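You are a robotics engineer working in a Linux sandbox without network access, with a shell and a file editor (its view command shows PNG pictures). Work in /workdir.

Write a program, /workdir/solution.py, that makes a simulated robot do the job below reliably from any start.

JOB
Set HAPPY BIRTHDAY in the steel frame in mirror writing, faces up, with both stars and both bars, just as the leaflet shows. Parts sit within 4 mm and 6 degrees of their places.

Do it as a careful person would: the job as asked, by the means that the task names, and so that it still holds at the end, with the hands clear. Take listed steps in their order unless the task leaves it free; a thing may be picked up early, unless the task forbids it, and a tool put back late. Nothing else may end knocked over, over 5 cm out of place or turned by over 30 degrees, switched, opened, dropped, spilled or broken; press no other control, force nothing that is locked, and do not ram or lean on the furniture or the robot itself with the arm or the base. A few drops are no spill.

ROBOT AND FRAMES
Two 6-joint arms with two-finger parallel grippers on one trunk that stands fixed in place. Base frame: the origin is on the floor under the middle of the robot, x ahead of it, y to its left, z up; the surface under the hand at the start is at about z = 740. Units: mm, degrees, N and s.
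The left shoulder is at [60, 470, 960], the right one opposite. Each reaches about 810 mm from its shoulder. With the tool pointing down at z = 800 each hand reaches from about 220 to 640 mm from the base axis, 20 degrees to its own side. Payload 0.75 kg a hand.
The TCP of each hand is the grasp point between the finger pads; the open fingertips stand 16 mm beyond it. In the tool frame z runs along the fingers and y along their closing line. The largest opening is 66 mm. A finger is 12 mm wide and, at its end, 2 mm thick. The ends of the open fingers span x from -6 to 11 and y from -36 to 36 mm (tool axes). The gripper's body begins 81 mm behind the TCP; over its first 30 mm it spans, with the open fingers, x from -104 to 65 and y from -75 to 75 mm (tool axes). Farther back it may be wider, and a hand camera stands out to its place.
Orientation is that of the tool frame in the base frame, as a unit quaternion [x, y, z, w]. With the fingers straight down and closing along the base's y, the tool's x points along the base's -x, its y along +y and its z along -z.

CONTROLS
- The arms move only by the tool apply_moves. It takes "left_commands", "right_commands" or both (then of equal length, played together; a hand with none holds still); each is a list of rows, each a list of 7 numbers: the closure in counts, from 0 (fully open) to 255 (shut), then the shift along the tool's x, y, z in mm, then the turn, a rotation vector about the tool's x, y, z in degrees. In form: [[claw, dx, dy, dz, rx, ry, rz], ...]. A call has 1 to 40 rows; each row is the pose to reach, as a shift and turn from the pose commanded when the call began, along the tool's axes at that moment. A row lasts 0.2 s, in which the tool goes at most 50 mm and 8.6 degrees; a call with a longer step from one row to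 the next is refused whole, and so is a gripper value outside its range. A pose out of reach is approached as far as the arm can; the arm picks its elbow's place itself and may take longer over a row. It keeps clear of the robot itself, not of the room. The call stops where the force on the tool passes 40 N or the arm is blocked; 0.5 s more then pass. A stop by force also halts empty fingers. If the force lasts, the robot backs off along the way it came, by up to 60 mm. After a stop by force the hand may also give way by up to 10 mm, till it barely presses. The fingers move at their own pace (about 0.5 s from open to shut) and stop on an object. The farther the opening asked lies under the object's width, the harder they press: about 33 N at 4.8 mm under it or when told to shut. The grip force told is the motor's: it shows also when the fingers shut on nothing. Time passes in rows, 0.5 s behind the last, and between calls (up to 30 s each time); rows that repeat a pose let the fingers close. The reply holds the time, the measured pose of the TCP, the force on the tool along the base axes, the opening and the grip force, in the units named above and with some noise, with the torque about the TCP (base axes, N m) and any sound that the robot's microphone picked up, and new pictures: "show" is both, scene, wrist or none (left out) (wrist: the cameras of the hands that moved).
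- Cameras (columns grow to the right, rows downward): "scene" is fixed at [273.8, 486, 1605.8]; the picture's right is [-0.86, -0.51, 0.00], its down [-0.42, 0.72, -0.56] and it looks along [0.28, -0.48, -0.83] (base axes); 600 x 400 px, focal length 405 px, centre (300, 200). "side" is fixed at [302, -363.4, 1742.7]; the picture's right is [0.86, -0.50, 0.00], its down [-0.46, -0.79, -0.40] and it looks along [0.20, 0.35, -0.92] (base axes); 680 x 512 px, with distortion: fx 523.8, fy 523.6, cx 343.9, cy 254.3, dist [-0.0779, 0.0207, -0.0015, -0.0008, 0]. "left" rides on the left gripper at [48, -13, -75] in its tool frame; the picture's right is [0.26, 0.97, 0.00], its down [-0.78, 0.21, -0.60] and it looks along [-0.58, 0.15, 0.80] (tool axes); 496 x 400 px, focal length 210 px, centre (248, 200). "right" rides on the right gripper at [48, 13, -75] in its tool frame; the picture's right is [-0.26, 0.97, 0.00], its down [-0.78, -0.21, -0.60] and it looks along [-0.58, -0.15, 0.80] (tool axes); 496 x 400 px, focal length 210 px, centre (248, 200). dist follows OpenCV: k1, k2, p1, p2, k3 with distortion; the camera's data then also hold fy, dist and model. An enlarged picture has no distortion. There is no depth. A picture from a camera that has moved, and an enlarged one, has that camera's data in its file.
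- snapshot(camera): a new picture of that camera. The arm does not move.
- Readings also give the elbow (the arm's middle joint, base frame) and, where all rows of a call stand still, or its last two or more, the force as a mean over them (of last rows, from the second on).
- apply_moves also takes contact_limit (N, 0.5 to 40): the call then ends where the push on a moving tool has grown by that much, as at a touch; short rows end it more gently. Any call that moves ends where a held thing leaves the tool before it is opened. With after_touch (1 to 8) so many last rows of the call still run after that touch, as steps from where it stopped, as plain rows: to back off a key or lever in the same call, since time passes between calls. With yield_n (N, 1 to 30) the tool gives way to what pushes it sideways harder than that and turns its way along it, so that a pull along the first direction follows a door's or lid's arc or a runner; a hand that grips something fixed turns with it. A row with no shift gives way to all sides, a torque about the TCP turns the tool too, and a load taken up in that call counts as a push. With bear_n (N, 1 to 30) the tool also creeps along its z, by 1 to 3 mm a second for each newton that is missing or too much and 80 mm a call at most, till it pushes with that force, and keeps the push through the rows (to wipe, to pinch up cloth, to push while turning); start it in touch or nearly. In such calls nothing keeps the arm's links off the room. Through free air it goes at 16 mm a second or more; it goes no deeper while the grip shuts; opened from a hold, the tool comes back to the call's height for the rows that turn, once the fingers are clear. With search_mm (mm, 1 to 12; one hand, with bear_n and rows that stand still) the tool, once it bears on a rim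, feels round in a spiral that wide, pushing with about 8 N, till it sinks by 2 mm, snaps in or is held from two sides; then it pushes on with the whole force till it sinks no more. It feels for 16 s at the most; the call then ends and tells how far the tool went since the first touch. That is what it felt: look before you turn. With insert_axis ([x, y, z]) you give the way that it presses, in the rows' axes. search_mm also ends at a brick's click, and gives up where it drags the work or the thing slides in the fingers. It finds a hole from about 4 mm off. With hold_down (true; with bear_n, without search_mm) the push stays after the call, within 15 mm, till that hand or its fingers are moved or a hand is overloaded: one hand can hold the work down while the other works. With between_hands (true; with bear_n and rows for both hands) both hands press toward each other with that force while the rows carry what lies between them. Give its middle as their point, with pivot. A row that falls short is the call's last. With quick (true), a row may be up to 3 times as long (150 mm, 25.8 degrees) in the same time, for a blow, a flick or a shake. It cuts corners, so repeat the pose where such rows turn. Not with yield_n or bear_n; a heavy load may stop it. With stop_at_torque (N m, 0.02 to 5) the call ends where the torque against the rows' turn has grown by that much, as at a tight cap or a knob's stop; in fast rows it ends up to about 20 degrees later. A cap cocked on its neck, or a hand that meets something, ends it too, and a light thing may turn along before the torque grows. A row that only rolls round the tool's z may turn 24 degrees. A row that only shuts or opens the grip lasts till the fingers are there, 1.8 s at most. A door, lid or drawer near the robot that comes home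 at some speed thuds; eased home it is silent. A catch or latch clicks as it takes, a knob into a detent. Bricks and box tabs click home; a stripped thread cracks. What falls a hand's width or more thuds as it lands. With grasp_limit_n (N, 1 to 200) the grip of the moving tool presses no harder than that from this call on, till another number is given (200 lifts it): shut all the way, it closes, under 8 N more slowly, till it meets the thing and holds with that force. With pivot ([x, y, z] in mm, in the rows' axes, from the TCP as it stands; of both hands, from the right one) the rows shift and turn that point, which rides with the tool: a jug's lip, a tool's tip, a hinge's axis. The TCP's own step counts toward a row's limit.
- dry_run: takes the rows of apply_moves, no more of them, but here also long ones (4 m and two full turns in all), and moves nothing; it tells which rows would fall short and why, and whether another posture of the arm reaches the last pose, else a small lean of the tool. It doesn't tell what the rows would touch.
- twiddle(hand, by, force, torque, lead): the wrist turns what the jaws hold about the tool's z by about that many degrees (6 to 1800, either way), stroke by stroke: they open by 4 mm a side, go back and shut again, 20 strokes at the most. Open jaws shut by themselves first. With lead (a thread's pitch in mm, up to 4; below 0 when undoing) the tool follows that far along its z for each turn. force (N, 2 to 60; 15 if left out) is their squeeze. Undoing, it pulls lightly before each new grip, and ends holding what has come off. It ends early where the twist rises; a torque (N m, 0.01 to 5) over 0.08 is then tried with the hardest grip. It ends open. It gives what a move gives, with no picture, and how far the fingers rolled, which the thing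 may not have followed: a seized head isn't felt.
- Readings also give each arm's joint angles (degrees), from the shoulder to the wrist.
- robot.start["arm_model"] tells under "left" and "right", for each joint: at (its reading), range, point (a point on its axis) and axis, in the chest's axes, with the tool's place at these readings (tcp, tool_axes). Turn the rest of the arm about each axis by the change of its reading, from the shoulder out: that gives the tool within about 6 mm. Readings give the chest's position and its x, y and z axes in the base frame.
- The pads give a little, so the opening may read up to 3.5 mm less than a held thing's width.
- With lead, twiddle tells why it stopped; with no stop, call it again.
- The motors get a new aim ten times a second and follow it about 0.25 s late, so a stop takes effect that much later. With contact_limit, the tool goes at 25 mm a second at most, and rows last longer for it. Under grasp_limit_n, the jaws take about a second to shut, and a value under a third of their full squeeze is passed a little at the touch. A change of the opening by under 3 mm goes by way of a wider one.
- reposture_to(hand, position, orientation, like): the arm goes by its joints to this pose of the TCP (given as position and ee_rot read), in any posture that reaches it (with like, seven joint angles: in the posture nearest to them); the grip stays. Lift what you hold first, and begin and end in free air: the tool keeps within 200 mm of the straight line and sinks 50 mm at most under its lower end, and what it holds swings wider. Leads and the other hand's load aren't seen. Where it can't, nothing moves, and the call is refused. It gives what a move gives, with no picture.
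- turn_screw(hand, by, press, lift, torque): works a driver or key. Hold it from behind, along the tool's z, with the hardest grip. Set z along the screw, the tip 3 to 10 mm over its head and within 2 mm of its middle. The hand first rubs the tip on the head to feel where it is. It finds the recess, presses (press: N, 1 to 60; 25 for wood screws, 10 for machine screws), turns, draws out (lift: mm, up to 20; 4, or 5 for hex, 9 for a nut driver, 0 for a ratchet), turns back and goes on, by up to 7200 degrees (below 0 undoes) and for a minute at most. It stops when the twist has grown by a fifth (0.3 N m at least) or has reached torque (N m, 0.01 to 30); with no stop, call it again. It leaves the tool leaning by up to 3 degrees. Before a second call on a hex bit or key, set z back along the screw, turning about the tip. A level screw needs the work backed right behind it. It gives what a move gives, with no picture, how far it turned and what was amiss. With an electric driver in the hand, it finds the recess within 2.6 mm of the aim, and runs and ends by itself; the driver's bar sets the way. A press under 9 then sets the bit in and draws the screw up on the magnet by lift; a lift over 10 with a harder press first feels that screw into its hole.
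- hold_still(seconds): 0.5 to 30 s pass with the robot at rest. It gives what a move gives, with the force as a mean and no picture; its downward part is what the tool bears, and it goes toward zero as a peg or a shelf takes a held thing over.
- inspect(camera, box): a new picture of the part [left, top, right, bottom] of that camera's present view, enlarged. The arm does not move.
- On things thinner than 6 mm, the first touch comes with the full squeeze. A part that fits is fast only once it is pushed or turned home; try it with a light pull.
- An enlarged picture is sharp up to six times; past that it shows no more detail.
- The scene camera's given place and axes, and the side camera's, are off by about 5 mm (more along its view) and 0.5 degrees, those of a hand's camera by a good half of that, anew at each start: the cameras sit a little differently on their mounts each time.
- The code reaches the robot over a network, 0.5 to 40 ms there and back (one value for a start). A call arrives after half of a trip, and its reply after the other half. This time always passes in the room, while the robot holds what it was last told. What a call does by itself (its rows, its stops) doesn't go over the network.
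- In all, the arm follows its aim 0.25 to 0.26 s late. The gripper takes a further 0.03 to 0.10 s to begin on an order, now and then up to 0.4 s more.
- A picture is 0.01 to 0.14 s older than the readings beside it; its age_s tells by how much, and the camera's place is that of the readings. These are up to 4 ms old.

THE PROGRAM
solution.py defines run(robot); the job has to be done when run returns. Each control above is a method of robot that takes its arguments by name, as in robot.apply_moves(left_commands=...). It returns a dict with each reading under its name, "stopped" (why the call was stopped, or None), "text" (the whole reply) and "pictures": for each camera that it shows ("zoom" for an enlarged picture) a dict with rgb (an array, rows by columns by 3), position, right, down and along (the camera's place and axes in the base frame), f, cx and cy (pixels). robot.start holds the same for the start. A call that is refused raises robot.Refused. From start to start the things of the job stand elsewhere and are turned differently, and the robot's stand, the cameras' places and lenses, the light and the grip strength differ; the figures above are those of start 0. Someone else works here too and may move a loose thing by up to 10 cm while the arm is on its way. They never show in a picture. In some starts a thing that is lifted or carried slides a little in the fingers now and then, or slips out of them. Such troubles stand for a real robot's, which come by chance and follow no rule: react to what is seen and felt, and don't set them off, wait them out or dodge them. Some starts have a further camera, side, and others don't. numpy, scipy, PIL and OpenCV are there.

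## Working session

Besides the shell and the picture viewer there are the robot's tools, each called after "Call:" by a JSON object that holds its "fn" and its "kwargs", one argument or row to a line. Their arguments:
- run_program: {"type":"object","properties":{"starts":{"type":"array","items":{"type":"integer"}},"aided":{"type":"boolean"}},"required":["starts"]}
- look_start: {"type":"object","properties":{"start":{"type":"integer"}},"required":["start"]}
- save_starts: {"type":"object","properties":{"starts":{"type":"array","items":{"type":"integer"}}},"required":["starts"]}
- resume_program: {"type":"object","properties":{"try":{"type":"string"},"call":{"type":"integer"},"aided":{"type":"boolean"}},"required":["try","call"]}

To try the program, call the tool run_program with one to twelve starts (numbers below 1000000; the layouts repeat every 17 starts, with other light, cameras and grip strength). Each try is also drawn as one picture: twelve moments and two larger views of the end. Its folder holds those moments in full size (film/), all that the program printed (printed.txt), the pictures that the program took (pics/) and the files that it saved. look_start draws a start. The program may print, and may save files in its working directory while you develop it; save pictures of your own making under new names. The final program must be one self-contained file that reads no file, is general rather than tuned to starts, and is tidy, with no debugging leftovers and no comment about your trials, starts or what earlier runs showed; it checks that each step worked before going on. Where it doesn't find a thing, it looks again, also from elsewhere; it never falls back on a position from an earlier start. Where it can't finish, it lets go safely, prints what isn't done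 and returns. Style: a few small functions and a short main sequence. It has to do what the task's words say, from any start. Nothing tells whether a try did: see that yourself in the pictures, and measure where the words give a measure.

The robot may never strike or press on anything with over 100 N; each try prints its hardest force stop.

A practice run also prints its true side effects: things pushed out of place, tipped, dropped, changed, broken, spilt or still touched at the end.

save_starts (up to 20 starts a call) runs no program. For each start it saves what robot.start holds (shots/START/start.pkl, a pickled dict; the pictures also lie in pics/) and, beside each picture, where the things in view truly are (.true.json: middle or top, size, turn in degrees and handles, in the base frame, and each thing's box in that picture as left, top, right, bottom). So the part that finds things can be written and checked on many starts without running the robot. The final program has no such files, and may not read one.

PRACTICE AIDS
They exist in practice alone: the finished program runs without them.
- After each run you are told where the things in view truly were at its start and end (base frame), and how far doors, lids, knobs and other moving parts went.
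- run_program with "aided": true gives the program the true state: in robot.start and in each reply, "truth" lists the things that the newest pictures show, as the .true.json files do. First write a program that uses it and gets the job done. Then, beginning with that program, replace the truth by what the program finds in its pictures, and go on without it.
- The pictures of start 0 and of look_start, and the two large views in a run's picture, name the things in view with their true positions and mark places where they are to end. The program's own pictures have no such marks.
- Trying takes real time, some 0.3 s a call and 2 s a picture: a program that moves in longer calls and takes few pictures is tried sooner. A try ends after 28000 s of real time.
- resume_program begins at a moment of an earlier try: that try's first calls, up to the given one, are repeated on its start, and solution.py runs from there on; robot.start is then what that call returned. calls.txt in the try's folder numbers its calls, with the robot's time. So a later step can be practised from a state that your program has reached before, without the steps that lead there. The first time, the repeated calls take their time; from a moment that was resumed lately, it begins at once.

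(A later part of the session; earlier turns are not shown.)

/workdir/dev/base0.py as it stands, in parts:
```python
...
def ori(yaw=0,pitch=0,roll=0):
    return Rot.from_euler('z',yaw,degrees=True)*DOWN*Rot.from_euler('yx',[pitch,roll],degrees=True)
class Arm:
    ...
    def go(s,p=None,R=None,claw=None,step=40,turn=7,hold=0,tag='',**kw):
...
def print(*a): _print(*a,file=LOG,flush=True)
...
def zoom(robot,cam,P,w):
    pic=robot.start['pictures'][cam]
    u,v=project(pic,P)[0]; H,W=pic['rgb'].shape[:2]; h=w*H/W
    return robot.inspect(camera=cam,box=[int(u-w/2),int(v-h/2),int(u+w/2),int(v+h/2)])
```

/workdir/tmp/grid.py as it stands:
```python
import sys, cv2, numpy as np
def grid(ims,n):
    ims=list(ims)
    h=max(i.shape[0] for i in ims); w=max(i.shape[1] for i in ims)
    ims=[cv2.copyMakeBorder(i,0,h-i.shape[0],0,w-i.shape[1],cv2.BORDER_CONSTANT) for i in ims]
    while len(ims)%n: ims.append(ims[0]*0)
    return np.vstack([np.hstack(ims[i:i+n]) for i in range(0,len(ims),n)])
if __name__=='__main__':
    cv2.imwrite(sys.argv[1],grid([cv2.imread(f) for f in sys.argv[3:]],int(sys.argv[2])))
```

View /workdir/tmp/g1.png

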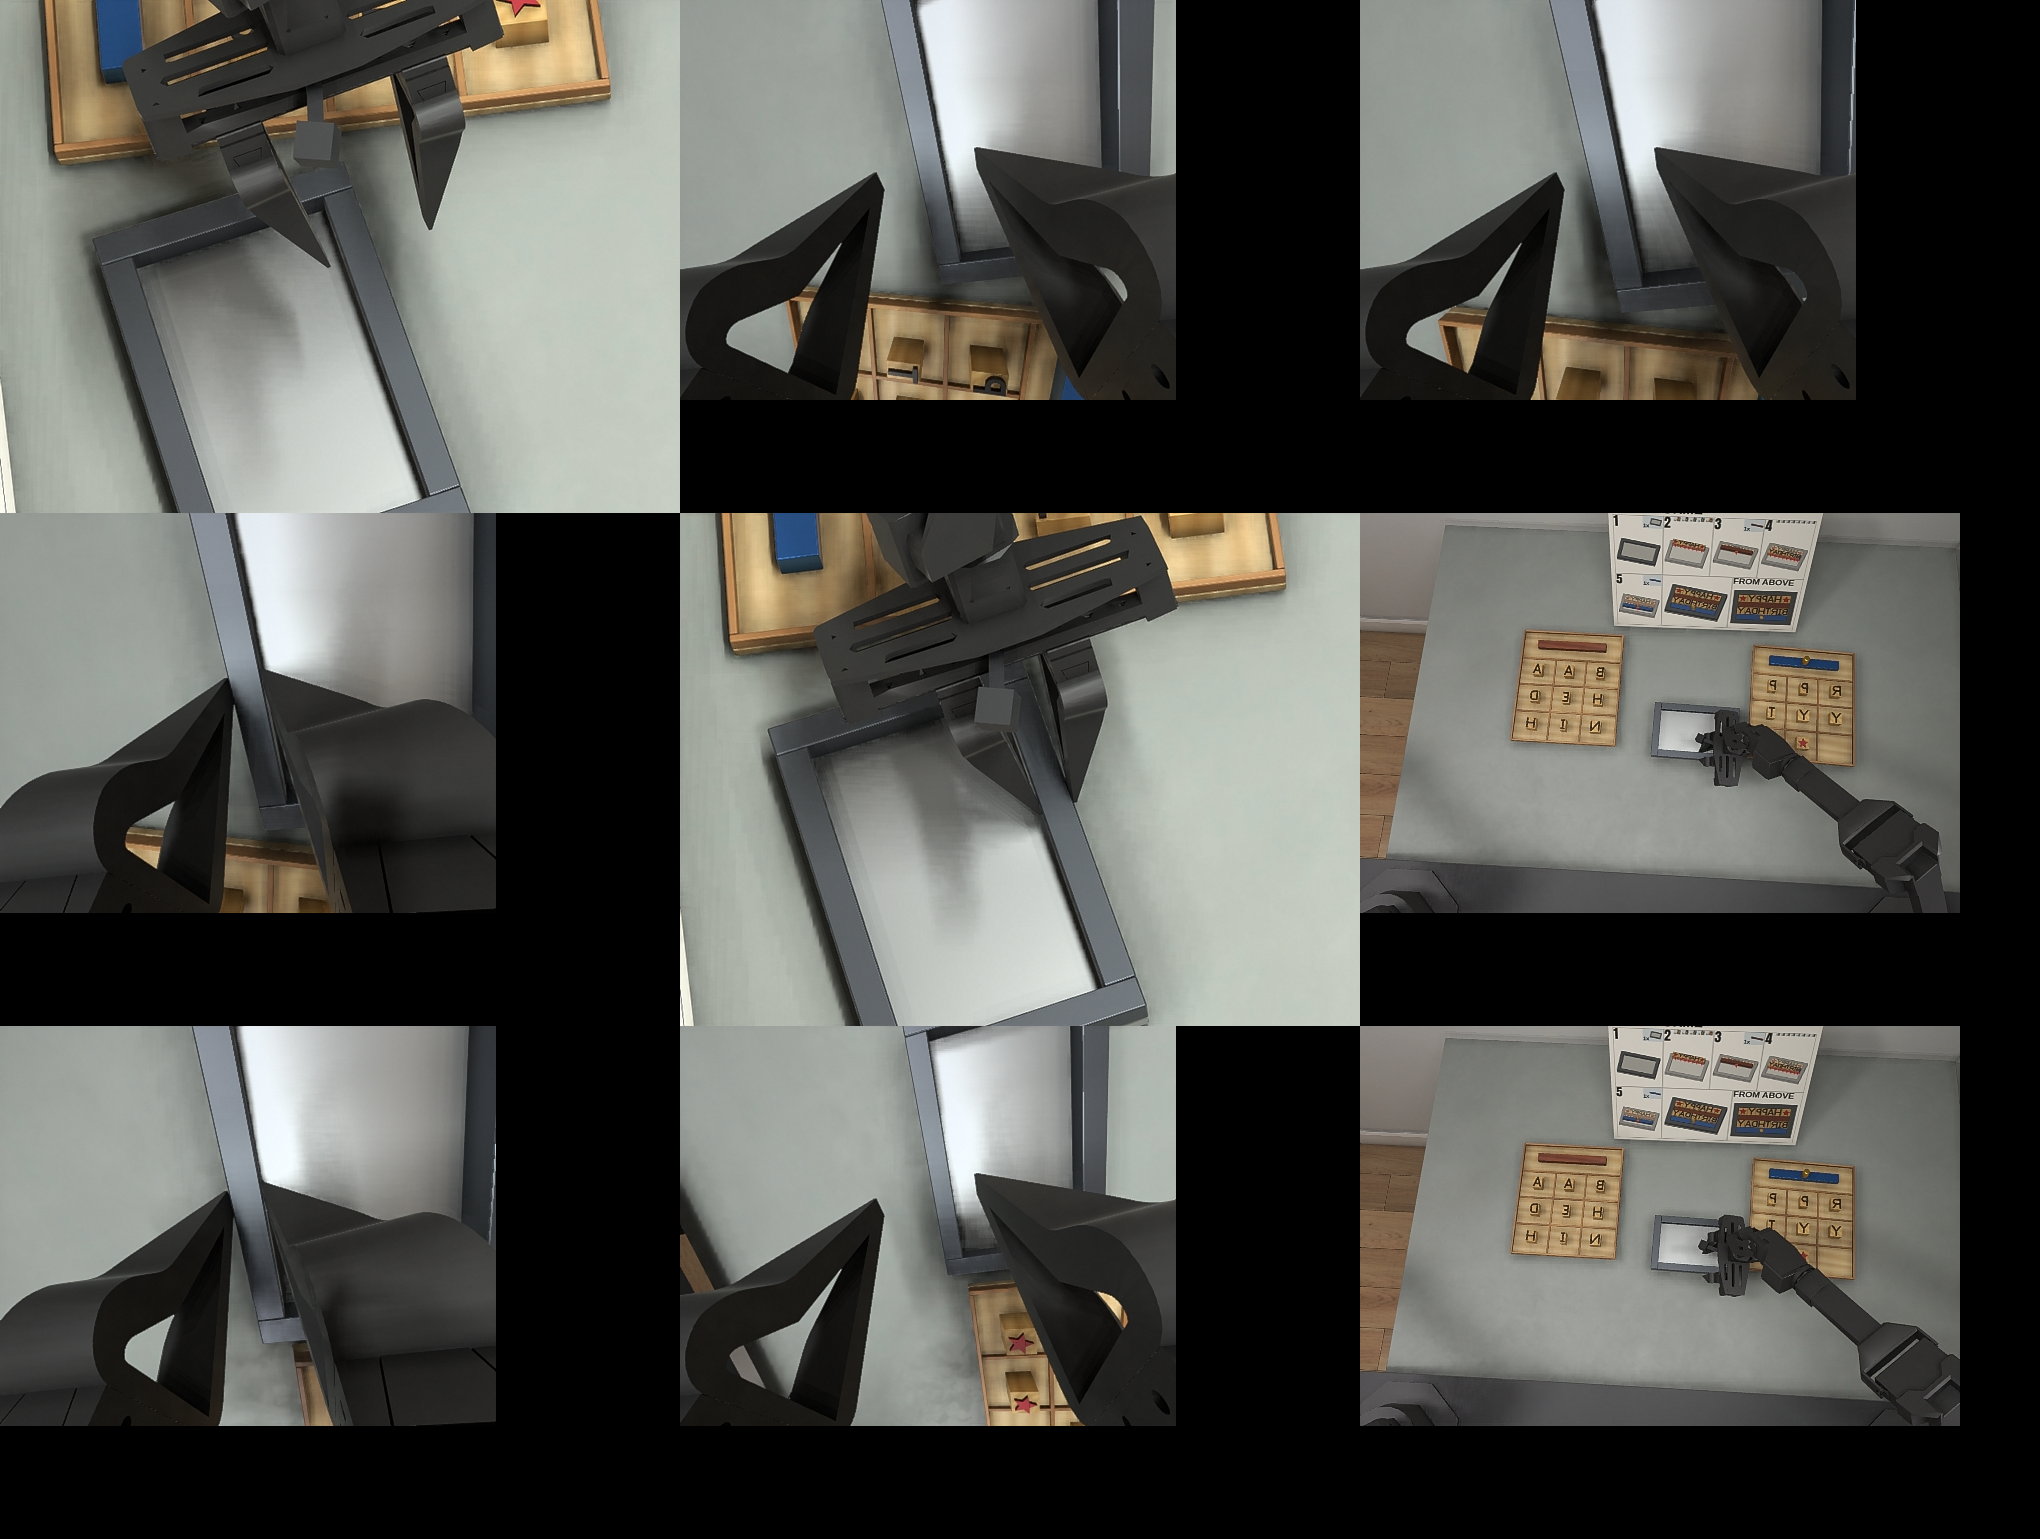

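```bash
cd /workdir; grep stopped runs/004_start16/log.txt | cut -c170-; cat >> dev/base0.py <<'E'
def shoulder(side): return np.array([60,470 if side=='left' else -470,960.])
def fk(side,q):
    a=Rot.from_euler('ZY',[q[0],q[1]],degrees=True); b=Rot.from_euler('ZY',[q[0],q[1]+q[2]],degrees=True)
    R=b*Rot.from_euler('XYX',q[3:],degrees=True)*Rot.from_euler('y',90,degrees=True)
    return shoulder(side)+a.apply([60,0,300])+b.apply([300,0,0])+R.apply([0,0,200]),R
def ik(side,p,R):
    w=np.array(p)-R.apply([0,0,200])-shoulder(side)
    r=np.hypot(w[0],w[1]); d=np.hypot(r,w[2]); L=np.hypot(60,300)
    up=np.degrees(np.arctan2(w[2],r))
    a=np.degrees(np.arccos(np.clip((L*L+d*d-300**2)/(2*L*d),-1,1))); b=np.degrees(np.arccos(np.clip((300**2+d*d-L*L)/(600*d),-1,1)))
    q0=np.degrees(np.arctan2(w[1],w[0])); q1=90-(up+a)-np.degrees(np.arctan2(60,300)); q2=b-up-q1
    W=Rot.from_euler('ZY',[q0,q1+q2],degrees=True).inv()*R*Rot.from_euler('y',-90,degrees=True)
    return np.array([q0,q1,q2,*W.as_euler('XYX',degrees=True)])
E
cat dev/base0.py > solution.py; cat >> solution.py <<'E'
def run(robot):
    a=Arm(robot,'right')
    out=[]
    a.go([250,-450,1000],ori(0))
    for P in ([650,222,760],[590,222,760],[500,222,760],[645,-303,760],[580,-300,760],[490,-298,760],[603,-57,755]):
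        zoom(robot,'scene',P,108)
    for P in ([650,222,760],[530,222,760],[645,-303,760],[520,-300,760],[603,-57,755]):
        zoom(robot,'side',P,130)
    # fingers seen side-on
    a.go([450,-200,1100],ori(30,-45))
    for roll,claw in ((0,0),(90,0),(90,160),(90,255),(-90,160)):
        R=ori(30,-80)*Rot.from_euler('z',roll,degrees=True)
        a.go([450,-100,1280],R,claw=claw,hold=3)
        r=zoom(robot,'scene',a.p-a.R.apply([0,0,20]),110)
        out.append((a.p,a.R.as_quat(),a.r['right_width']))
    a.go([450,-200,1100],ori(30,-45),claw=0)
    a.go([400,-150,860],ori(-90,10))
    for claw in (0,100,160,210,255):
        a.go(claw=claw,hold=3)
        robot.inspect(camera='right',box=[148,100,348,260])
    # friction sweeps
    q0=ik('right',a.cp,a.cR); print('q0',q0,a.r['right_joint angles'])
    for j in range(6):
        for d in (2,1.5,1,0.5,0,-0.5,-1,-1.5,-2,-1.5,-1,-0.5,0,0.5,1,1.5,2,0):
            q=q0.copy();q[j]+=d*(1.5 if j in(3,5) else 1)
            a.go(*fk('right',q),tag='sweep')
            out.append((j,q,ik('right',a.p,a.R),a.r['right_joint angles'],a.r['right_wrist_force']))
    pickle.dump(out,open('out.pkl','wb'))
E
```

```text
d in row 4 (right hand): the arm was blocked; the commanded pose is now the measured one t 16.4 1.68
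```

Call:
{"fn": "run_program", "kwargs": {
  "starts": [16]
}}

```text
start 16: the program ran to its end; ended at 116 s after 144 calls; force stops 0; side effects: none; picture: runs/005_start16/film.png
truly, at the start (base frame, mm): steel type frame middle [603.0, -57.0, 751.0], turned -80.0 degrees; star ornament middle [468.0, -227.0, 760.0], turned -92.0 degrees; wood letter h middle [539.0, 152.0, 760.0], turned -90.0 degrees; wood letter a middle [602.0, 292.0, 760.0], turned -90.0 degrees; wood letter p middle [592.0, -232.0, 760.0], turned -92.0 degrees; wood letter p middle [589.0, -302.0, 760.0], turned -92.0 degrees; wood letter y middle [527.0, -299.0, 760.0], turned -92.0 degrees; star ornament middle [465.0, -297.0, 760.0], turned -92.0 degrees; wood letter b middle [601.0, 152.0, 760.0], turned -90.0 degrees; wood letter i middle [478.0, 222.0, 760.0], turned -90.0 degrees; wood letter r middle [586.0, -372.0, 760.0], turned -92.0 degrees; wood letter t middle [530.0, -229.0, 760.0], turned -92.0 degrees; wood letter h middle [478.0, 292.0, 760.0], turned -90.0 degrees; wood letter d middle [540.0, 292.0, 760.0], turned -90.0 degrees; wood letter a middle [602.0, 222.0, 760.0], turned -90.0 degrees; wood letter y middle [524.0, -369.0, 760.0], turned -92.0 degrees
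truly, at the end (base frame, mm): steel type frame middle [603.0, -57.0, 751.0], turned -80.0 degrees; star ornament middle [468.0, -227.0, 760.0], turned -92.0 degrees; wood letter h middle [539.0, 152.0, 760.0], turned -90.0 degrees; wood letter a middle [602.0, 292.0, 760.0], turned -90.0 degrees; wood letter p middle [592.0, -232.0, 760.0], turned -92.0 degrees; wood letter p middle [589.0, -302.0, 760.0], turned -92.0 degrees; wood letter y middle [527.0, -299.0, 760.0], turned -92.0 degrees; star ornament middle [465.0, -297.0, 760.0], turned -92.0 degrees; wood letter b middle [601.0, 152.0, 760.0], turned -90.0 degrees; wood letter i middle [478.0, 222.0, 760.0], turned -90.0 degrees; wood letter r middle [586.0, -372.0, 760.0], turned -92.0 degrees; wood letter t middle [530.0, -229.0, 760.0], turned -92.0 degrees; wood letter h middle [478.0, 292.0, 760.0], turned -90.0 degrees; wood letter d middle [540.0, 292.0, 760.0], turned -90.0 degrees; wood letter a middle [602.0, 222.0, 760.0], turned -90.0 degrees; wood letter y middle [524.0, -369.0, 760.0], turned -92.0 degrees
```

```bash
cd /workdir; grep q0 runs/005_start16/log.txt; python3 - <<'E'
import pickle,numpy as np
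np.set_printoptions(precision=2,suppress=True,linewidth=220)
o=pickle.load(open('runs/005_start16/out.pkl','rb'))
for x in o[:5]: print(x)
o=o[5:]
for j in range(6):
    rows=[x for x in o if x[0]==j]
    print(j,np.array([x[2][j]-x[1][j] for x in rows]))
E
cd runs/005_start16/pics; ls *zoom.png | tr '\n' ' '; python3 /workdir/tmp/grid.py /workdir/tmp/g1.png 3 $(ls *zoom.png | head -9);python3 /workdir/tmp/grid.py /workdir/tmp/g2.png 4 $(ls *zoom.png | tail -10)
```

```text
q0 [ 40.    25.43   4.18   9.43  54.3  124.89] [40.0, 25.3, 0.0, 94.2, 9.9, 54.0, 124.3]
(array([ 450.3, -105.8, 1276.6]), array([-0.19,  0.74,  0.17,  0.62]), 66.0)
(array([ 449.6, -104.9, 1279.6]), array([0.38, 0.66, 0.56, 0.32]), 66.0)
(array([ 450.1, -105.6, 1279.6]), array([0.39, 0.66, 0.56, 0.32]), 25.1)
(array([ 449.6, -105.1, 1279.3]), array([0.39, 0.66, 0.56, 0.32]), 0.2)
(array([ 449.3, -104.4, 1279.7]), array([ 0.66, -0.39,  0.32, -0.56]), 24.6)
0 [-0.31  0.21  0.34  0.27  0.32  0.33  0.5   0.47  0.44 -0.04 -0.44 -0.26 -0.4  -0.38 -0.29 -0.2  -0.38  0.31]
1 [-0.64 -0.14  0.39  0.94  0.99  0.92  1.02  0.96  0.88  0.31 -0.15 -0.63 -0.7  -0.48 -0.54 -0.35 -0.49  0.98]
2 [-0.5   0.16  0.5   0.33  0.54  0.79  0.32  0.65  0.57  0.08 -0.45 -0.53 -0.56 -0.29 -0.63 -0.51 -0.52  0.61]
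3 [ 0.04  0.79  0.69  0.55  0.72  0.49  0.73  0.64  0.39 -0.16  0.42 -0.08  0.2   0.4   0.06  0.32  0.08  0.6 ]
4 [-0.26  0.23  0.14  0.06 -0.04  0.06 -0.15 -0.07  0.31 -0.38 -0.71 -0.65  0.04 -0.33 -0.77 -0.39 -0.56  0.35]
5 [-0.65 -0.13  0.11 -0.06 -0.12  0.19  0.08  0.13  0.27 -0.55 -0.97 -0.57 -0.73 -0.98 -0.95 -0.77 -0.93 -0.29]
002_zoom.png 003_zoom.png 004_zoom.png 005_zoom.png 006_zoom.png 007_zoom.png 008_zoom.png 009_zoom.png 010_zoom.png 011_zoom.png 012_zoom.png 013_zoom.png 017_zoom.png 020_zoom.png 022_zoom.png 024_zoom.png 027_zoom.png 032_zoom.png 034_zoom.png 036_zoom.png 039_zoom.png 041_zoom.png 
```

View /workdir/tmp/g1.png

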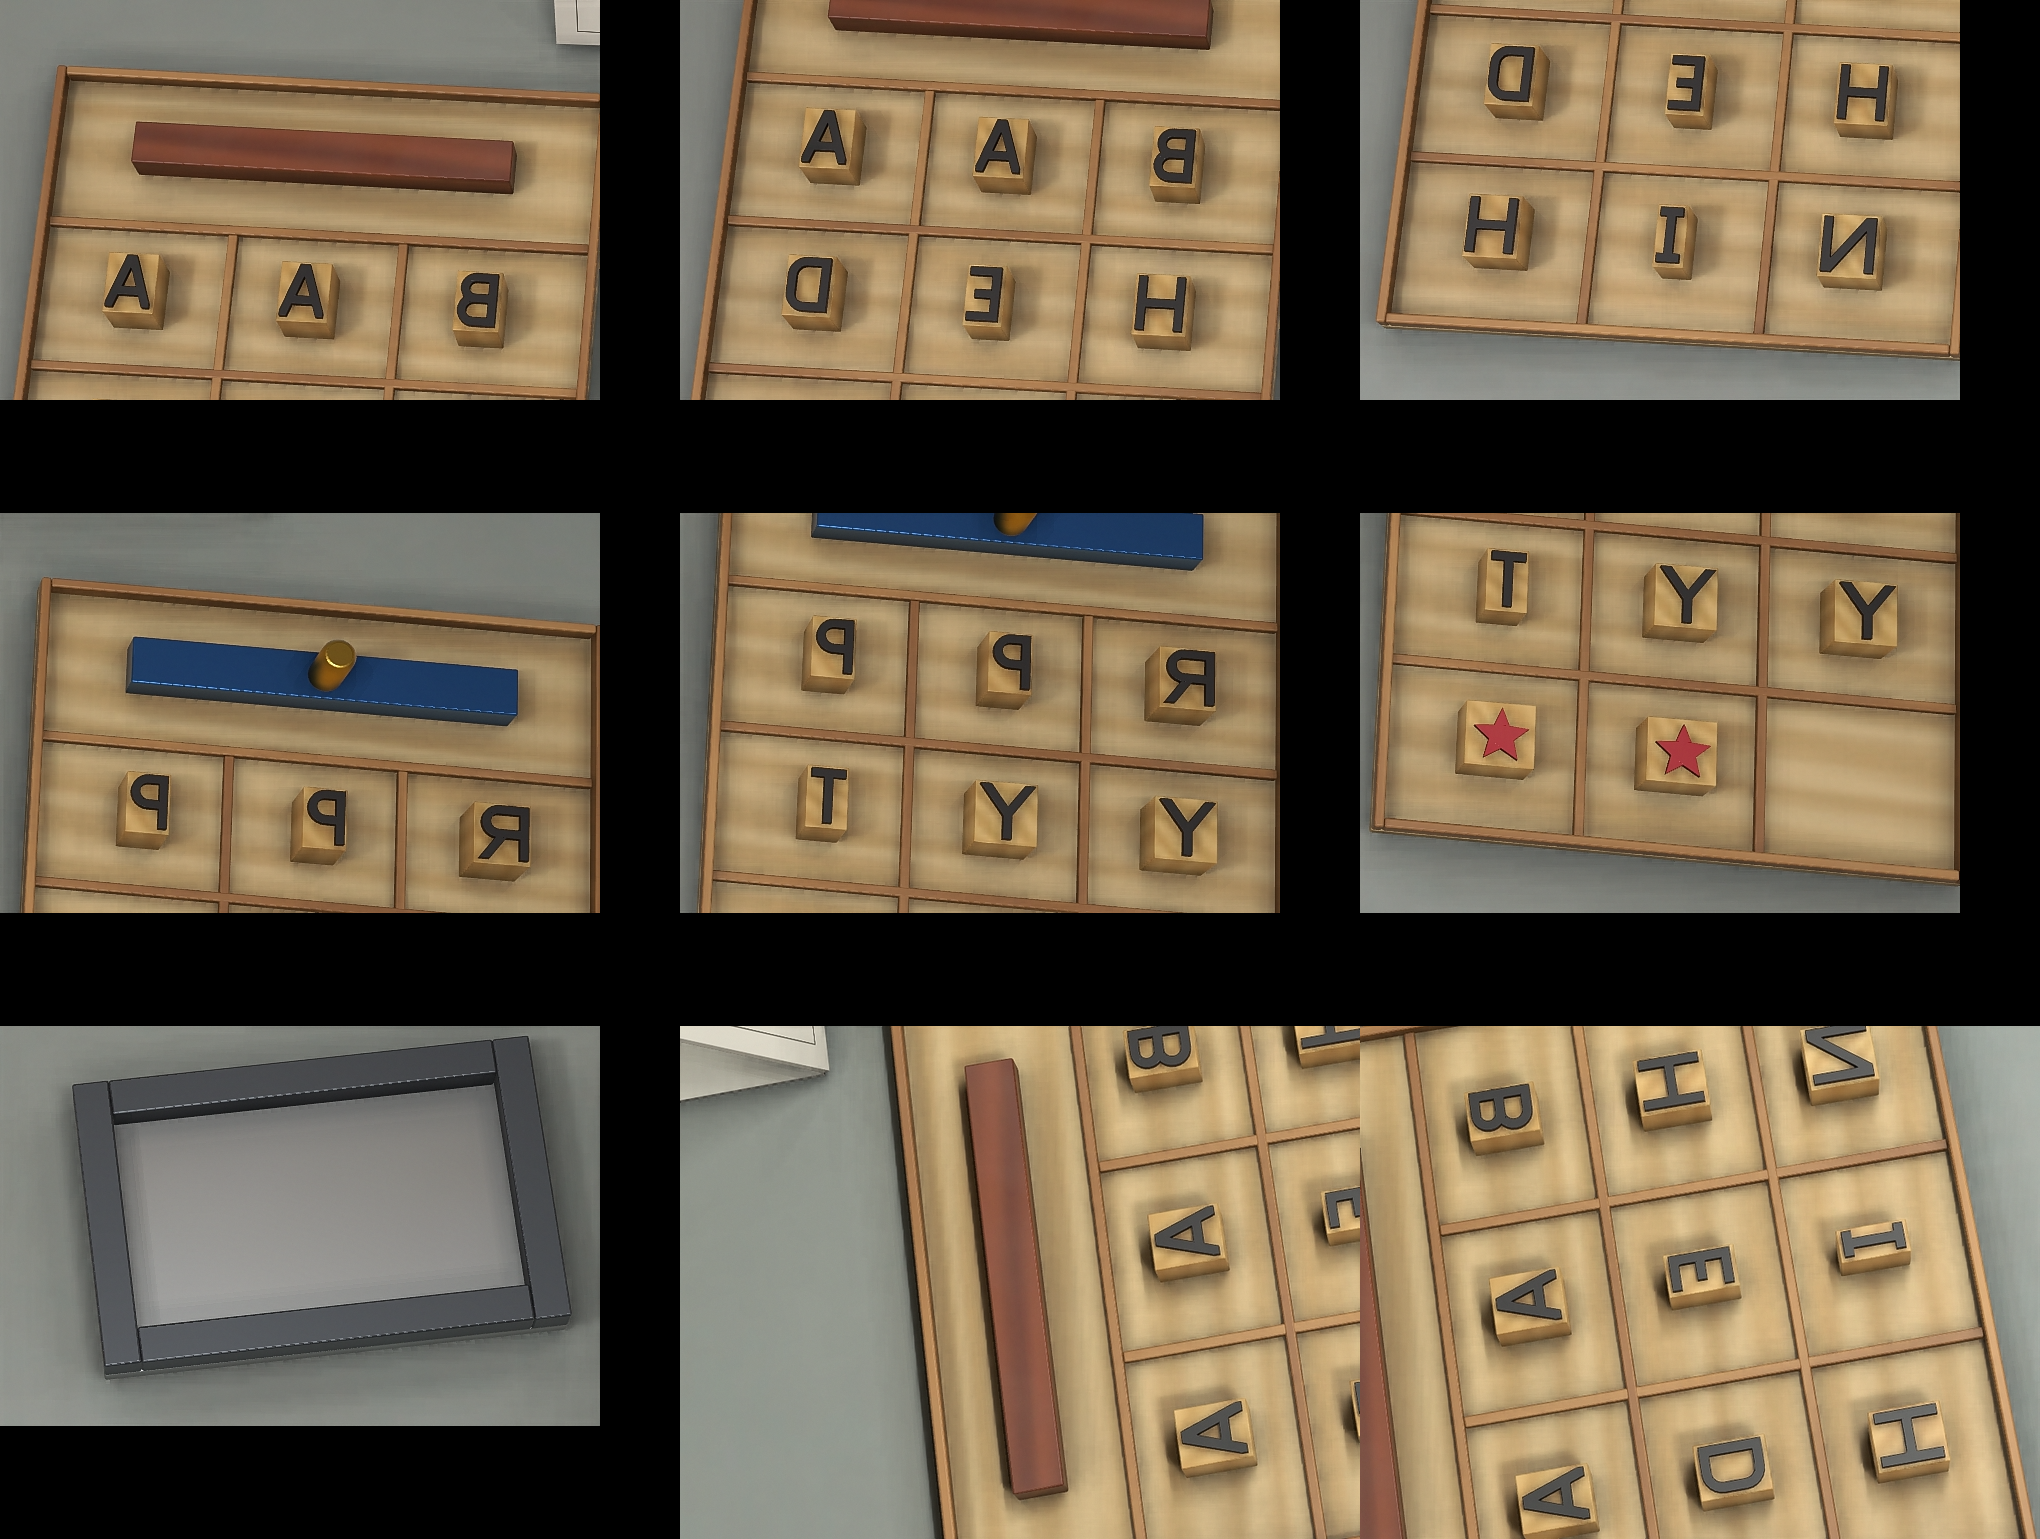

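View /workdir/tmp/g2.png

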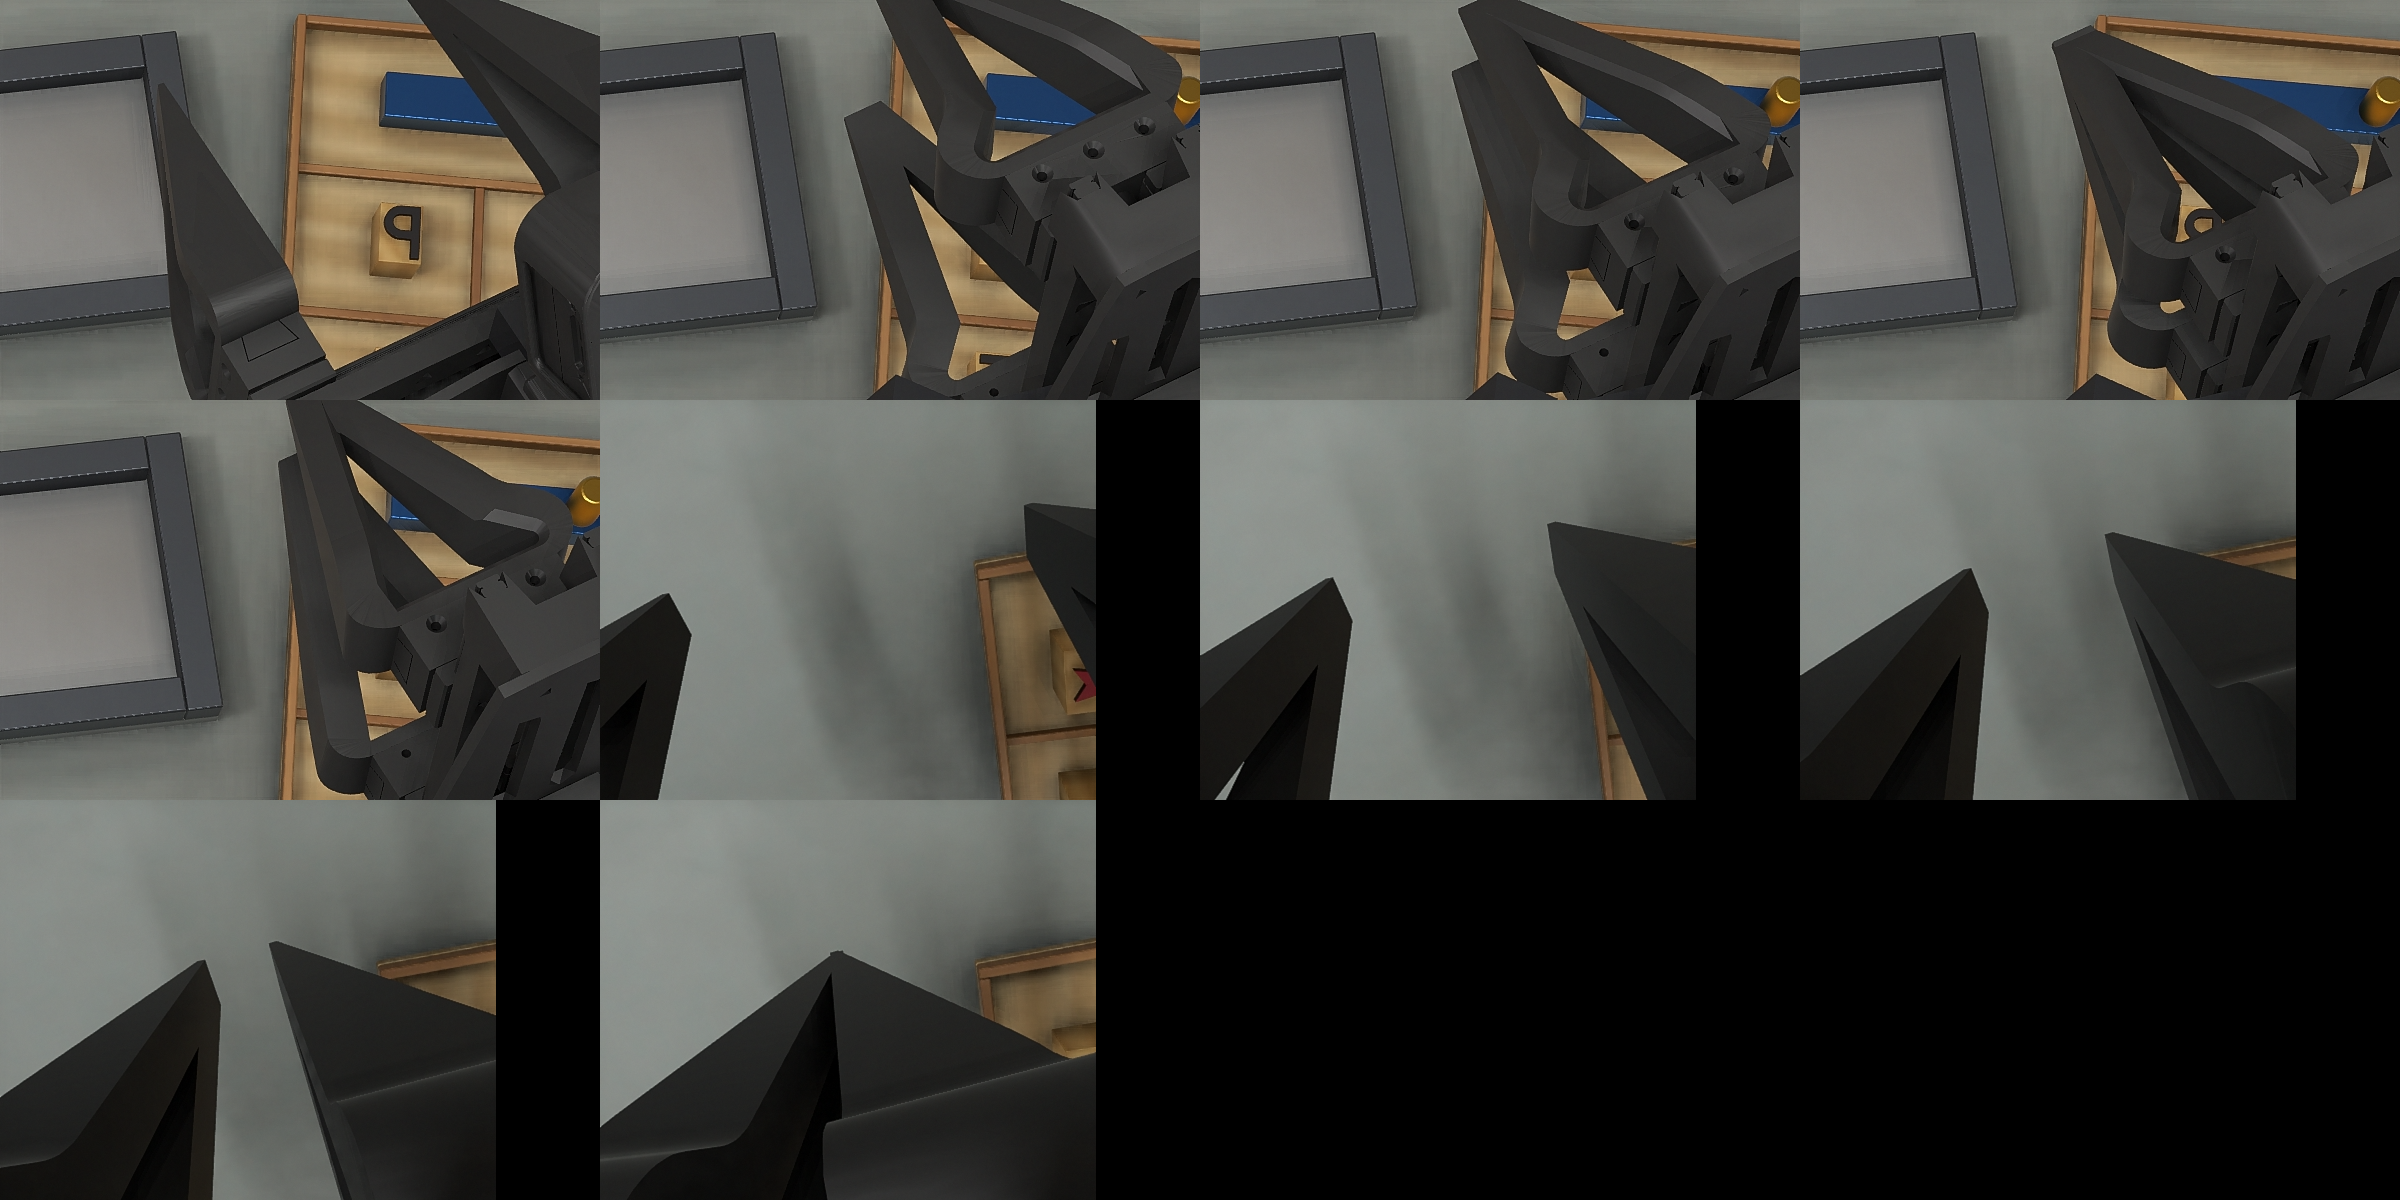

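```bash
cd /workdir; cat > dev/tools.py <<'E'
import json, cv2, numpy as np, glob, os, sys
sys.path.insert(0,'/workdir/tmp')
from grid import grid
np.set_printoptions(precision=2,suppress=True,linewidth=200)
def load(f):
    f=f.replace('.png','')
    p={k:(np.array(v) if isinstance(v,list) else v) for k,v in json.load(open(f+'.json')).items()}
    p['rgb']=cv2.imread(f+'.png')[...,::-1].copy(); return p
def project(pic,P):
    d=np.asarray(P,float)-pic['position']
    z=d@pic['along']
    return np.stack([pic['cx']+pic['f']*(d@pic['right'])/z,pic['cy']+pic['f']*(d@pic['down'])/z],-1)
def rectify(pic,c,yaw,w,h,k):
    a=np.radians(yaw); ex=np.array([np.cos(a),np.sin(a),0]); ey=np.array([-ex[1],ex[0],0])
    u,v=np.meshgrid((np.arange(int(w*k))+.5)/k-w/2,h/2-(np.arange(int(h*k))+.5)/k)
    uv=project(pic,np.array(c)+u[...,None]*ex+v[...,None]*ey).astype(np.float32)-.5
    return cv2.remap(pic['rgb'],uv[...,0],uv[...,1],cv2.INTER_CUBIC)
def save(f,im): cv2.imwrite(f,np.ascontiguousarray(im[...,::-1]))
def peaks(prof,k,off,n=12,thr=.15):
    from scipy.signal import find_peaks
    from scipy.ndimage import gaussian_filter1d
    g=np.linalg.norm(gaussian_filter1d(prof.astype(float),1.0,axis=0,order=1),axis=-1)
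    i,_=find_peaks(g,height=g.max()*thr)
    return [(round(float((j+.5+(g[j-1]-g[j+1])/(2*(g[j-1]-2*g[j]+g[j+1])))/k-off),2),int(g[j]*k)) for j in i]
E
cat > tmp/m.py <<'E'
import sys; sys.path.insert(0,'/workdir/dev')
from tools import *
D='/workdir/runs/005_start16/pics/'
def best(pic,c,yaw,w,h):
    def sc(y):
        im=rectify(pic,c,y,w,h,4).astype(float).mean(2)
        return (np.diff(im.mean(0))**2).sum()+(np.diff(im.mean(1))**2).sum()
    ys=yaw+np.arange(-2,2,.05); return ys[np.argmax([sc(y) for y in ys])]
out=[]
for f,c,yaw,w,h,sx,sy in (('008',[603,-57,763],-80,220,150,30,60),('013',[603,-57,763],-80,220,150,30,60),('002',[665,222,766],-90,220,60,4,60),('009',[665,222,766],-90,220,60,4,60),('005',[655,-303,766],-92,220,60,4,60),('011',[655,-303,766],-92,220,60,4,60)):
    p=load(D+f+'_zoom'); y=best(p,c,yaw,w,h); k=8
    im=rectify(p,c,y,w,h,k); out.append(cv2.resize(im,None,fx=.4,fy=.4,interpolation=cv2.INTER_AREA))
    H,W=im.shape[:2]
    print(f,y,p['position'])
    print(' x',peaks(im[H//2-sx*k:H//2+sx*k].mean(0),k,w/2))
    print(' y',peaks(im[:,W//2+20*k:W//2+sy*k].mean(1),k,h/2))
save('/workdir/tmp/g1.png',grid(out,2))
E
python3 tmp/m.py
```

```text
008 -80.14999999999999 [ 206.1  -11.2 1926.5]
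 x [(-86.63, 135), (-85.82, 118), (-72.28, 164), (-71.54, 249), (84.1, 252), (84.74, 47), (85.94, 50), (86.51, 110), (100.4, 131), (101.03, 135)]
 y [(-68.36, 256), (-67.75, 111), (-54.64, 138), (-53.95, 234), (-48.84, 284), (36.4, 65), (37.01, 385), (37.61, 189), (50.62, 66), (51.36, 167), (52.0, 88), (55.46, 112), (57.36, 68)]
013 -80.6 [ 535.1  501.1 1926.7]
 x [(-98.81, 307), (-98.23, 413), (-93.02, 258), (-92.26, 152), (-79.19, 181), (-78.56, 427), (-77.92, 77), (71.8, 221), (79.04, 257), (79.82, 191), (92.89, 81), (93.54, 169)]
 y [(-56.01, 63), (-49.64, 126), (-48.68, 96), (-35.17, 119), (-34.45, 279), (-33.8, 43), (51.61, 78), (52.34, 120), (54.77, 89), (55.42, 57), (56.23, 129), (69.66, 151), (70.33, 240)]
002 -89.89999999999999 [ 206.1  -11.2 1926.5]
 x [(-105.72, 50), (-102.32, 117), (-100.18, 124), (-96.91, 37), (-71.49, 33), (-70.9, 175), (-70.31, 46), (-69.8, 31), (83.68, 87), (84.29, 54), (85.28, 42), (85.96, 154)]
 y [(-15.47, 224), (-14.88, 76), (1.52, 71), (2.18, 130), (7.77, 313), (8.41, 49), (27.56, 239), (28.15, 106)]
009 -90.4 [ 535.1  501.1 1926.7]
 x [(-90.53, 231), (-77.58, 36), (79.53, 72), (95.36, 227)]
 y [(-26.84, 169), (-24.34, 92), (-23.66, 273), (-20.08, 154), (-18.94, 225), (-1.86, 197), (0.49, 78), (1.22, 190), (18.59, 87), (19.16, 70), (19.8, 107), (20.45, 283), (21.06, 44)]
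005 -92.0 [ 206.1  -11.2 1926.5]
 x [(-109.79, 81), (-108.97, 129), (-105.78, 126), (-105.19, 180), (-73.73, 40), (-73.17, 228), (-72.5, 49), (-71.64, 40), (-70.98, 133), (-70.39, 94), (0.73, 45), (84.13, 63), (84.71, 190), (85.21, 53)]
 y [(-16.5, 59), (-15.9, 307), (-15.3, 83), (3.04, 152), (3.63, 173), (4.18, 66), (8.26, 48), (8.93, 281), (27.75, 174), (28.32, 105)]
011 -92.5 [ 535.1  501.1 1926.7]
 x [(99.97, 27), (102.22, 118), (103.15, 28), (107.71, 125), (108.72, 45)]
 y [(-21.79, 137), (-19.53, 69), (-18.8, 293), (-15.24, 161), (-14.03, 195), (2.49, 189), (4.38, 53), (5.0, 107), (24.32, 59), (24.92, 165), (25.67, 107), (26.43, 160)]
```

View /workdir/tmp/g1.png

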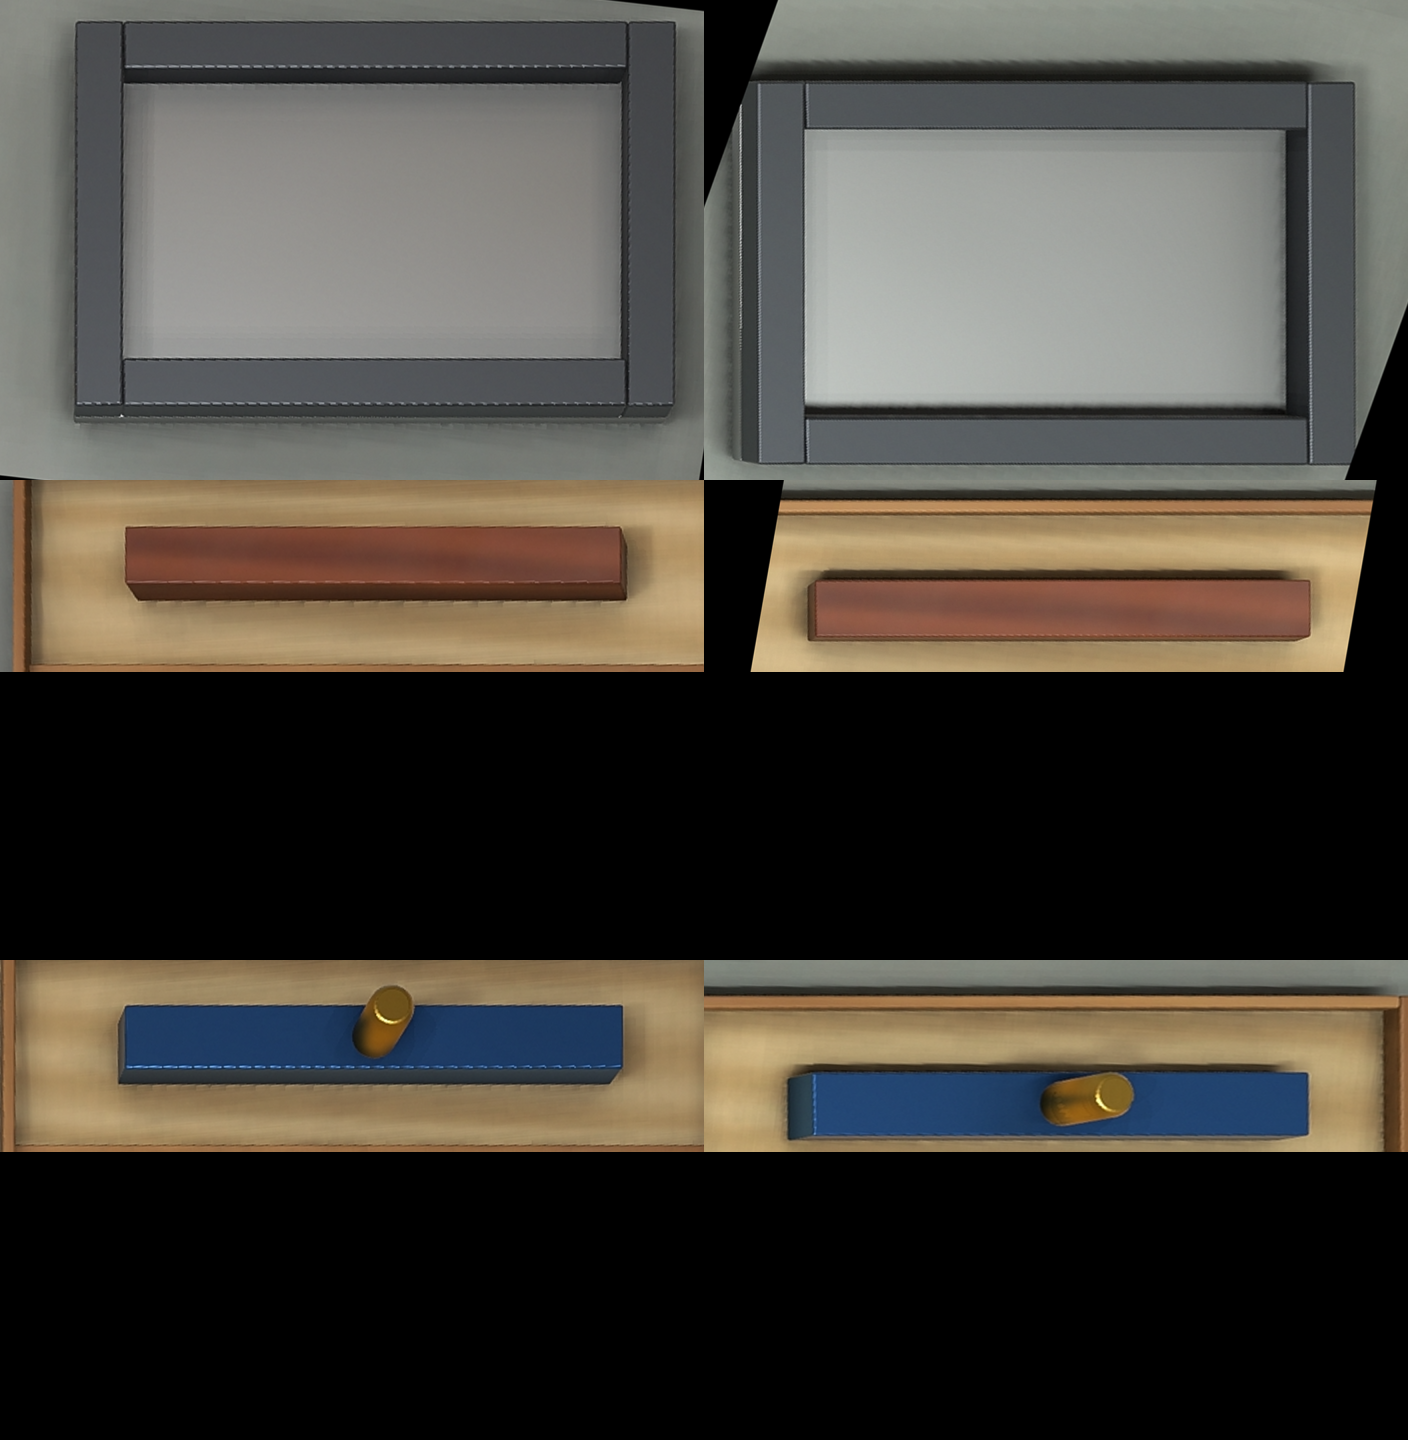

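```bash
cd /workdir; cat >> dev/base0.py <<'E'
def handzoom(a,P,w):
    pic=a.r['pictures'][a.side]
    u,v=project(pic,P)[0]; H,W=pic['rgb'].shape[:2]; h=w*H/W
    u=np.clip(u,w/2,W-w/2); v=np.clip(v,h/2,H-h/2)
    return a.robot.inspect(camera=a.side,box=[int(u-w/2),int(v-h/2),int(u+w/2),int(v+h/2)])
E
cat dev/base0.py > solution.py; cat >> solution.py <<'E'
def run(robot):
    out=[]
    for side,s,rows in (('right',-1,[(591,-232,-70),(529,-229,-70),(467,-227,-70)]),('left',1,[(602,152,70),(540,152,70),(478,152,70)])):
        a=Arm(robot,side)
        a.go([400,-s*-350,980],ori(0))
        for x,y,dy in rows:
            for k in range(3):
                P=np.array([x+(-2.6*k if s<0 else 0),y+dy*k,768.])
                R=ori(0,-30)
                cam=np.array([48,-13*s,-75.])
                a.go(P+[-8,0,135]-R.apply(cam),R,show='wrist',hold=2)
                out.append((side,a.p,a.R.as_quat()))
                handzoom(a,P,124)
        R=ori(0,-35)
        P=np.array([660,222 if s>0 else -303,765.])
        a.go(P+[-30,0,150]-R.apply(cam),R,show='wrist',hold=2)
        for dy in (-70,0,70): handzoom(a,P+[0,dy,0],124)
        for P in ([480,222,768] if s>0 else [480,-298,768],[545,222,768] if s>0 else [545,-298,768]):
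            a.go(np.array(P)+[0,0,45],ori(90*s,15),show='wrist',hold=2)
            handzoom(a,P,165)
        if s<0:
            a.go([480,-200,900],ori(0,-25))
            for P,R in (([560,-70,830],ori(30,-35)),([520,-80,800],ori(30,-20)),([580,-90,810],ori(-80,25))):
                a.go(P,R,show='wrist',hold=2)
                for d in ((45,78),(45,-78),(-45,78),(-45,-78)):
                    handzoom(a,np.array([603,-57,760])+Rot.from_euler('z',10,degrees=True).apply([*d,0]),124)
        a.go([400,s*350,980],ori(0))
    pickle.dump(out,open('out.pkl','wb'))
E
```

```text
(no output)
```

Call:
{"fn": "run_program", "kwargs": {
  "starts": [16]
}}

```text
start 16: the program ran to its end; ended at 65 s after 72 calls; force stops 0; side effects: none; picture: runs/006_start16/film.png
truly, at the start (base frame, mm): steel type frame middle [603.0, -57.0, 751.0], turned -80.0 degrees; star ornament middle [468.0, -227.0, 760.0], turned -92.0 degrees; wood letter h middle [539.0, 152.0, 760.0], turned -90.0 degrees; wood letter a middle [602.0, 292.0, 760.0], turned -90.0 degrees; wood letter p middle [592.0, -232.0, 760.0], turned -92.0 degrees; wood letter p middle [589.0, -302.0, 760.0], turned -92.0 degrees; wood letter y middle [527.0, -299.0, 760.0], turned -92.0 degrees; star ornament middle [465.0, -297.0, 760.0], turned -92.0 degrees; wood letter b middle [601.0, 152.0, 760.0], turned -90.0 degrees; wood letter i middle [478.0, 222.0, 760.0], turned -90.0 degrees; wood letter r middle [586.0, -372.0, 760.0], turned -92.0 degrees; wood letter t middle [530.0, -229.0, 760.0], turned -92.0 degrees; wood letter h middle [478.0, 292.0, 760.0], turned -90.0 degrees; wood letter d middle [540.0, 292.0, 760.0], turned -90.0 degrees; wood letter a middle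 [602.0, 222.0, 760.0], turned -90.0 degrees; wood letter y middle [524.0, -369.0, 760.0], turned -92.0 degrees
truly, at the end (base frame, mm): steel type frame middle [603.0, -57.0, 751.0], turned -80.0 degrees; star ornament middle [468.0, -227.0, 760.0], turned -92.0 degrees; wood letter h middle [539.0, 152.0, 760.0], turned -90.0 degrees; wood letter a middle [602.0, 292.0, 760.0], turned -90.0 degrees; wood letter p middle [592.0, -232.0, 760.0], turned -92.0 degrees; wood letter p middle [589.0, -302.0, 760.0], turned -92.0 degrees; wood letter y middle [527.0, -299.0, 760.0], turned -92.0 degrees; star ornament middle [465.0, -297.0, 760.0], turned -92.0 degrees; wood letter b middle [601.0, 152.0, 760.0], turned -90.0 degrees; wood letter i middle [478.0, 222.0, 760.0], turned -90.0 degrees; wood letter r middle [586.0, -372.0, 760.0], turned -92.0 degrees; wood letter t middle [530.0, -229.0, 760.0], turned -92.0 degrees; wood letter h middle [478.0, 292.0, 760.0], turned -90.0 degrees; wood letter d middle [540.0, 292.0, 760.0], turned -90.0 degrees; wood letter a middle [602.0, 222.0, 760.0], turned -90.0 degrees; wood letter y middle [524.0, -369.0, 760.0], turned -92.0 degrees
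```

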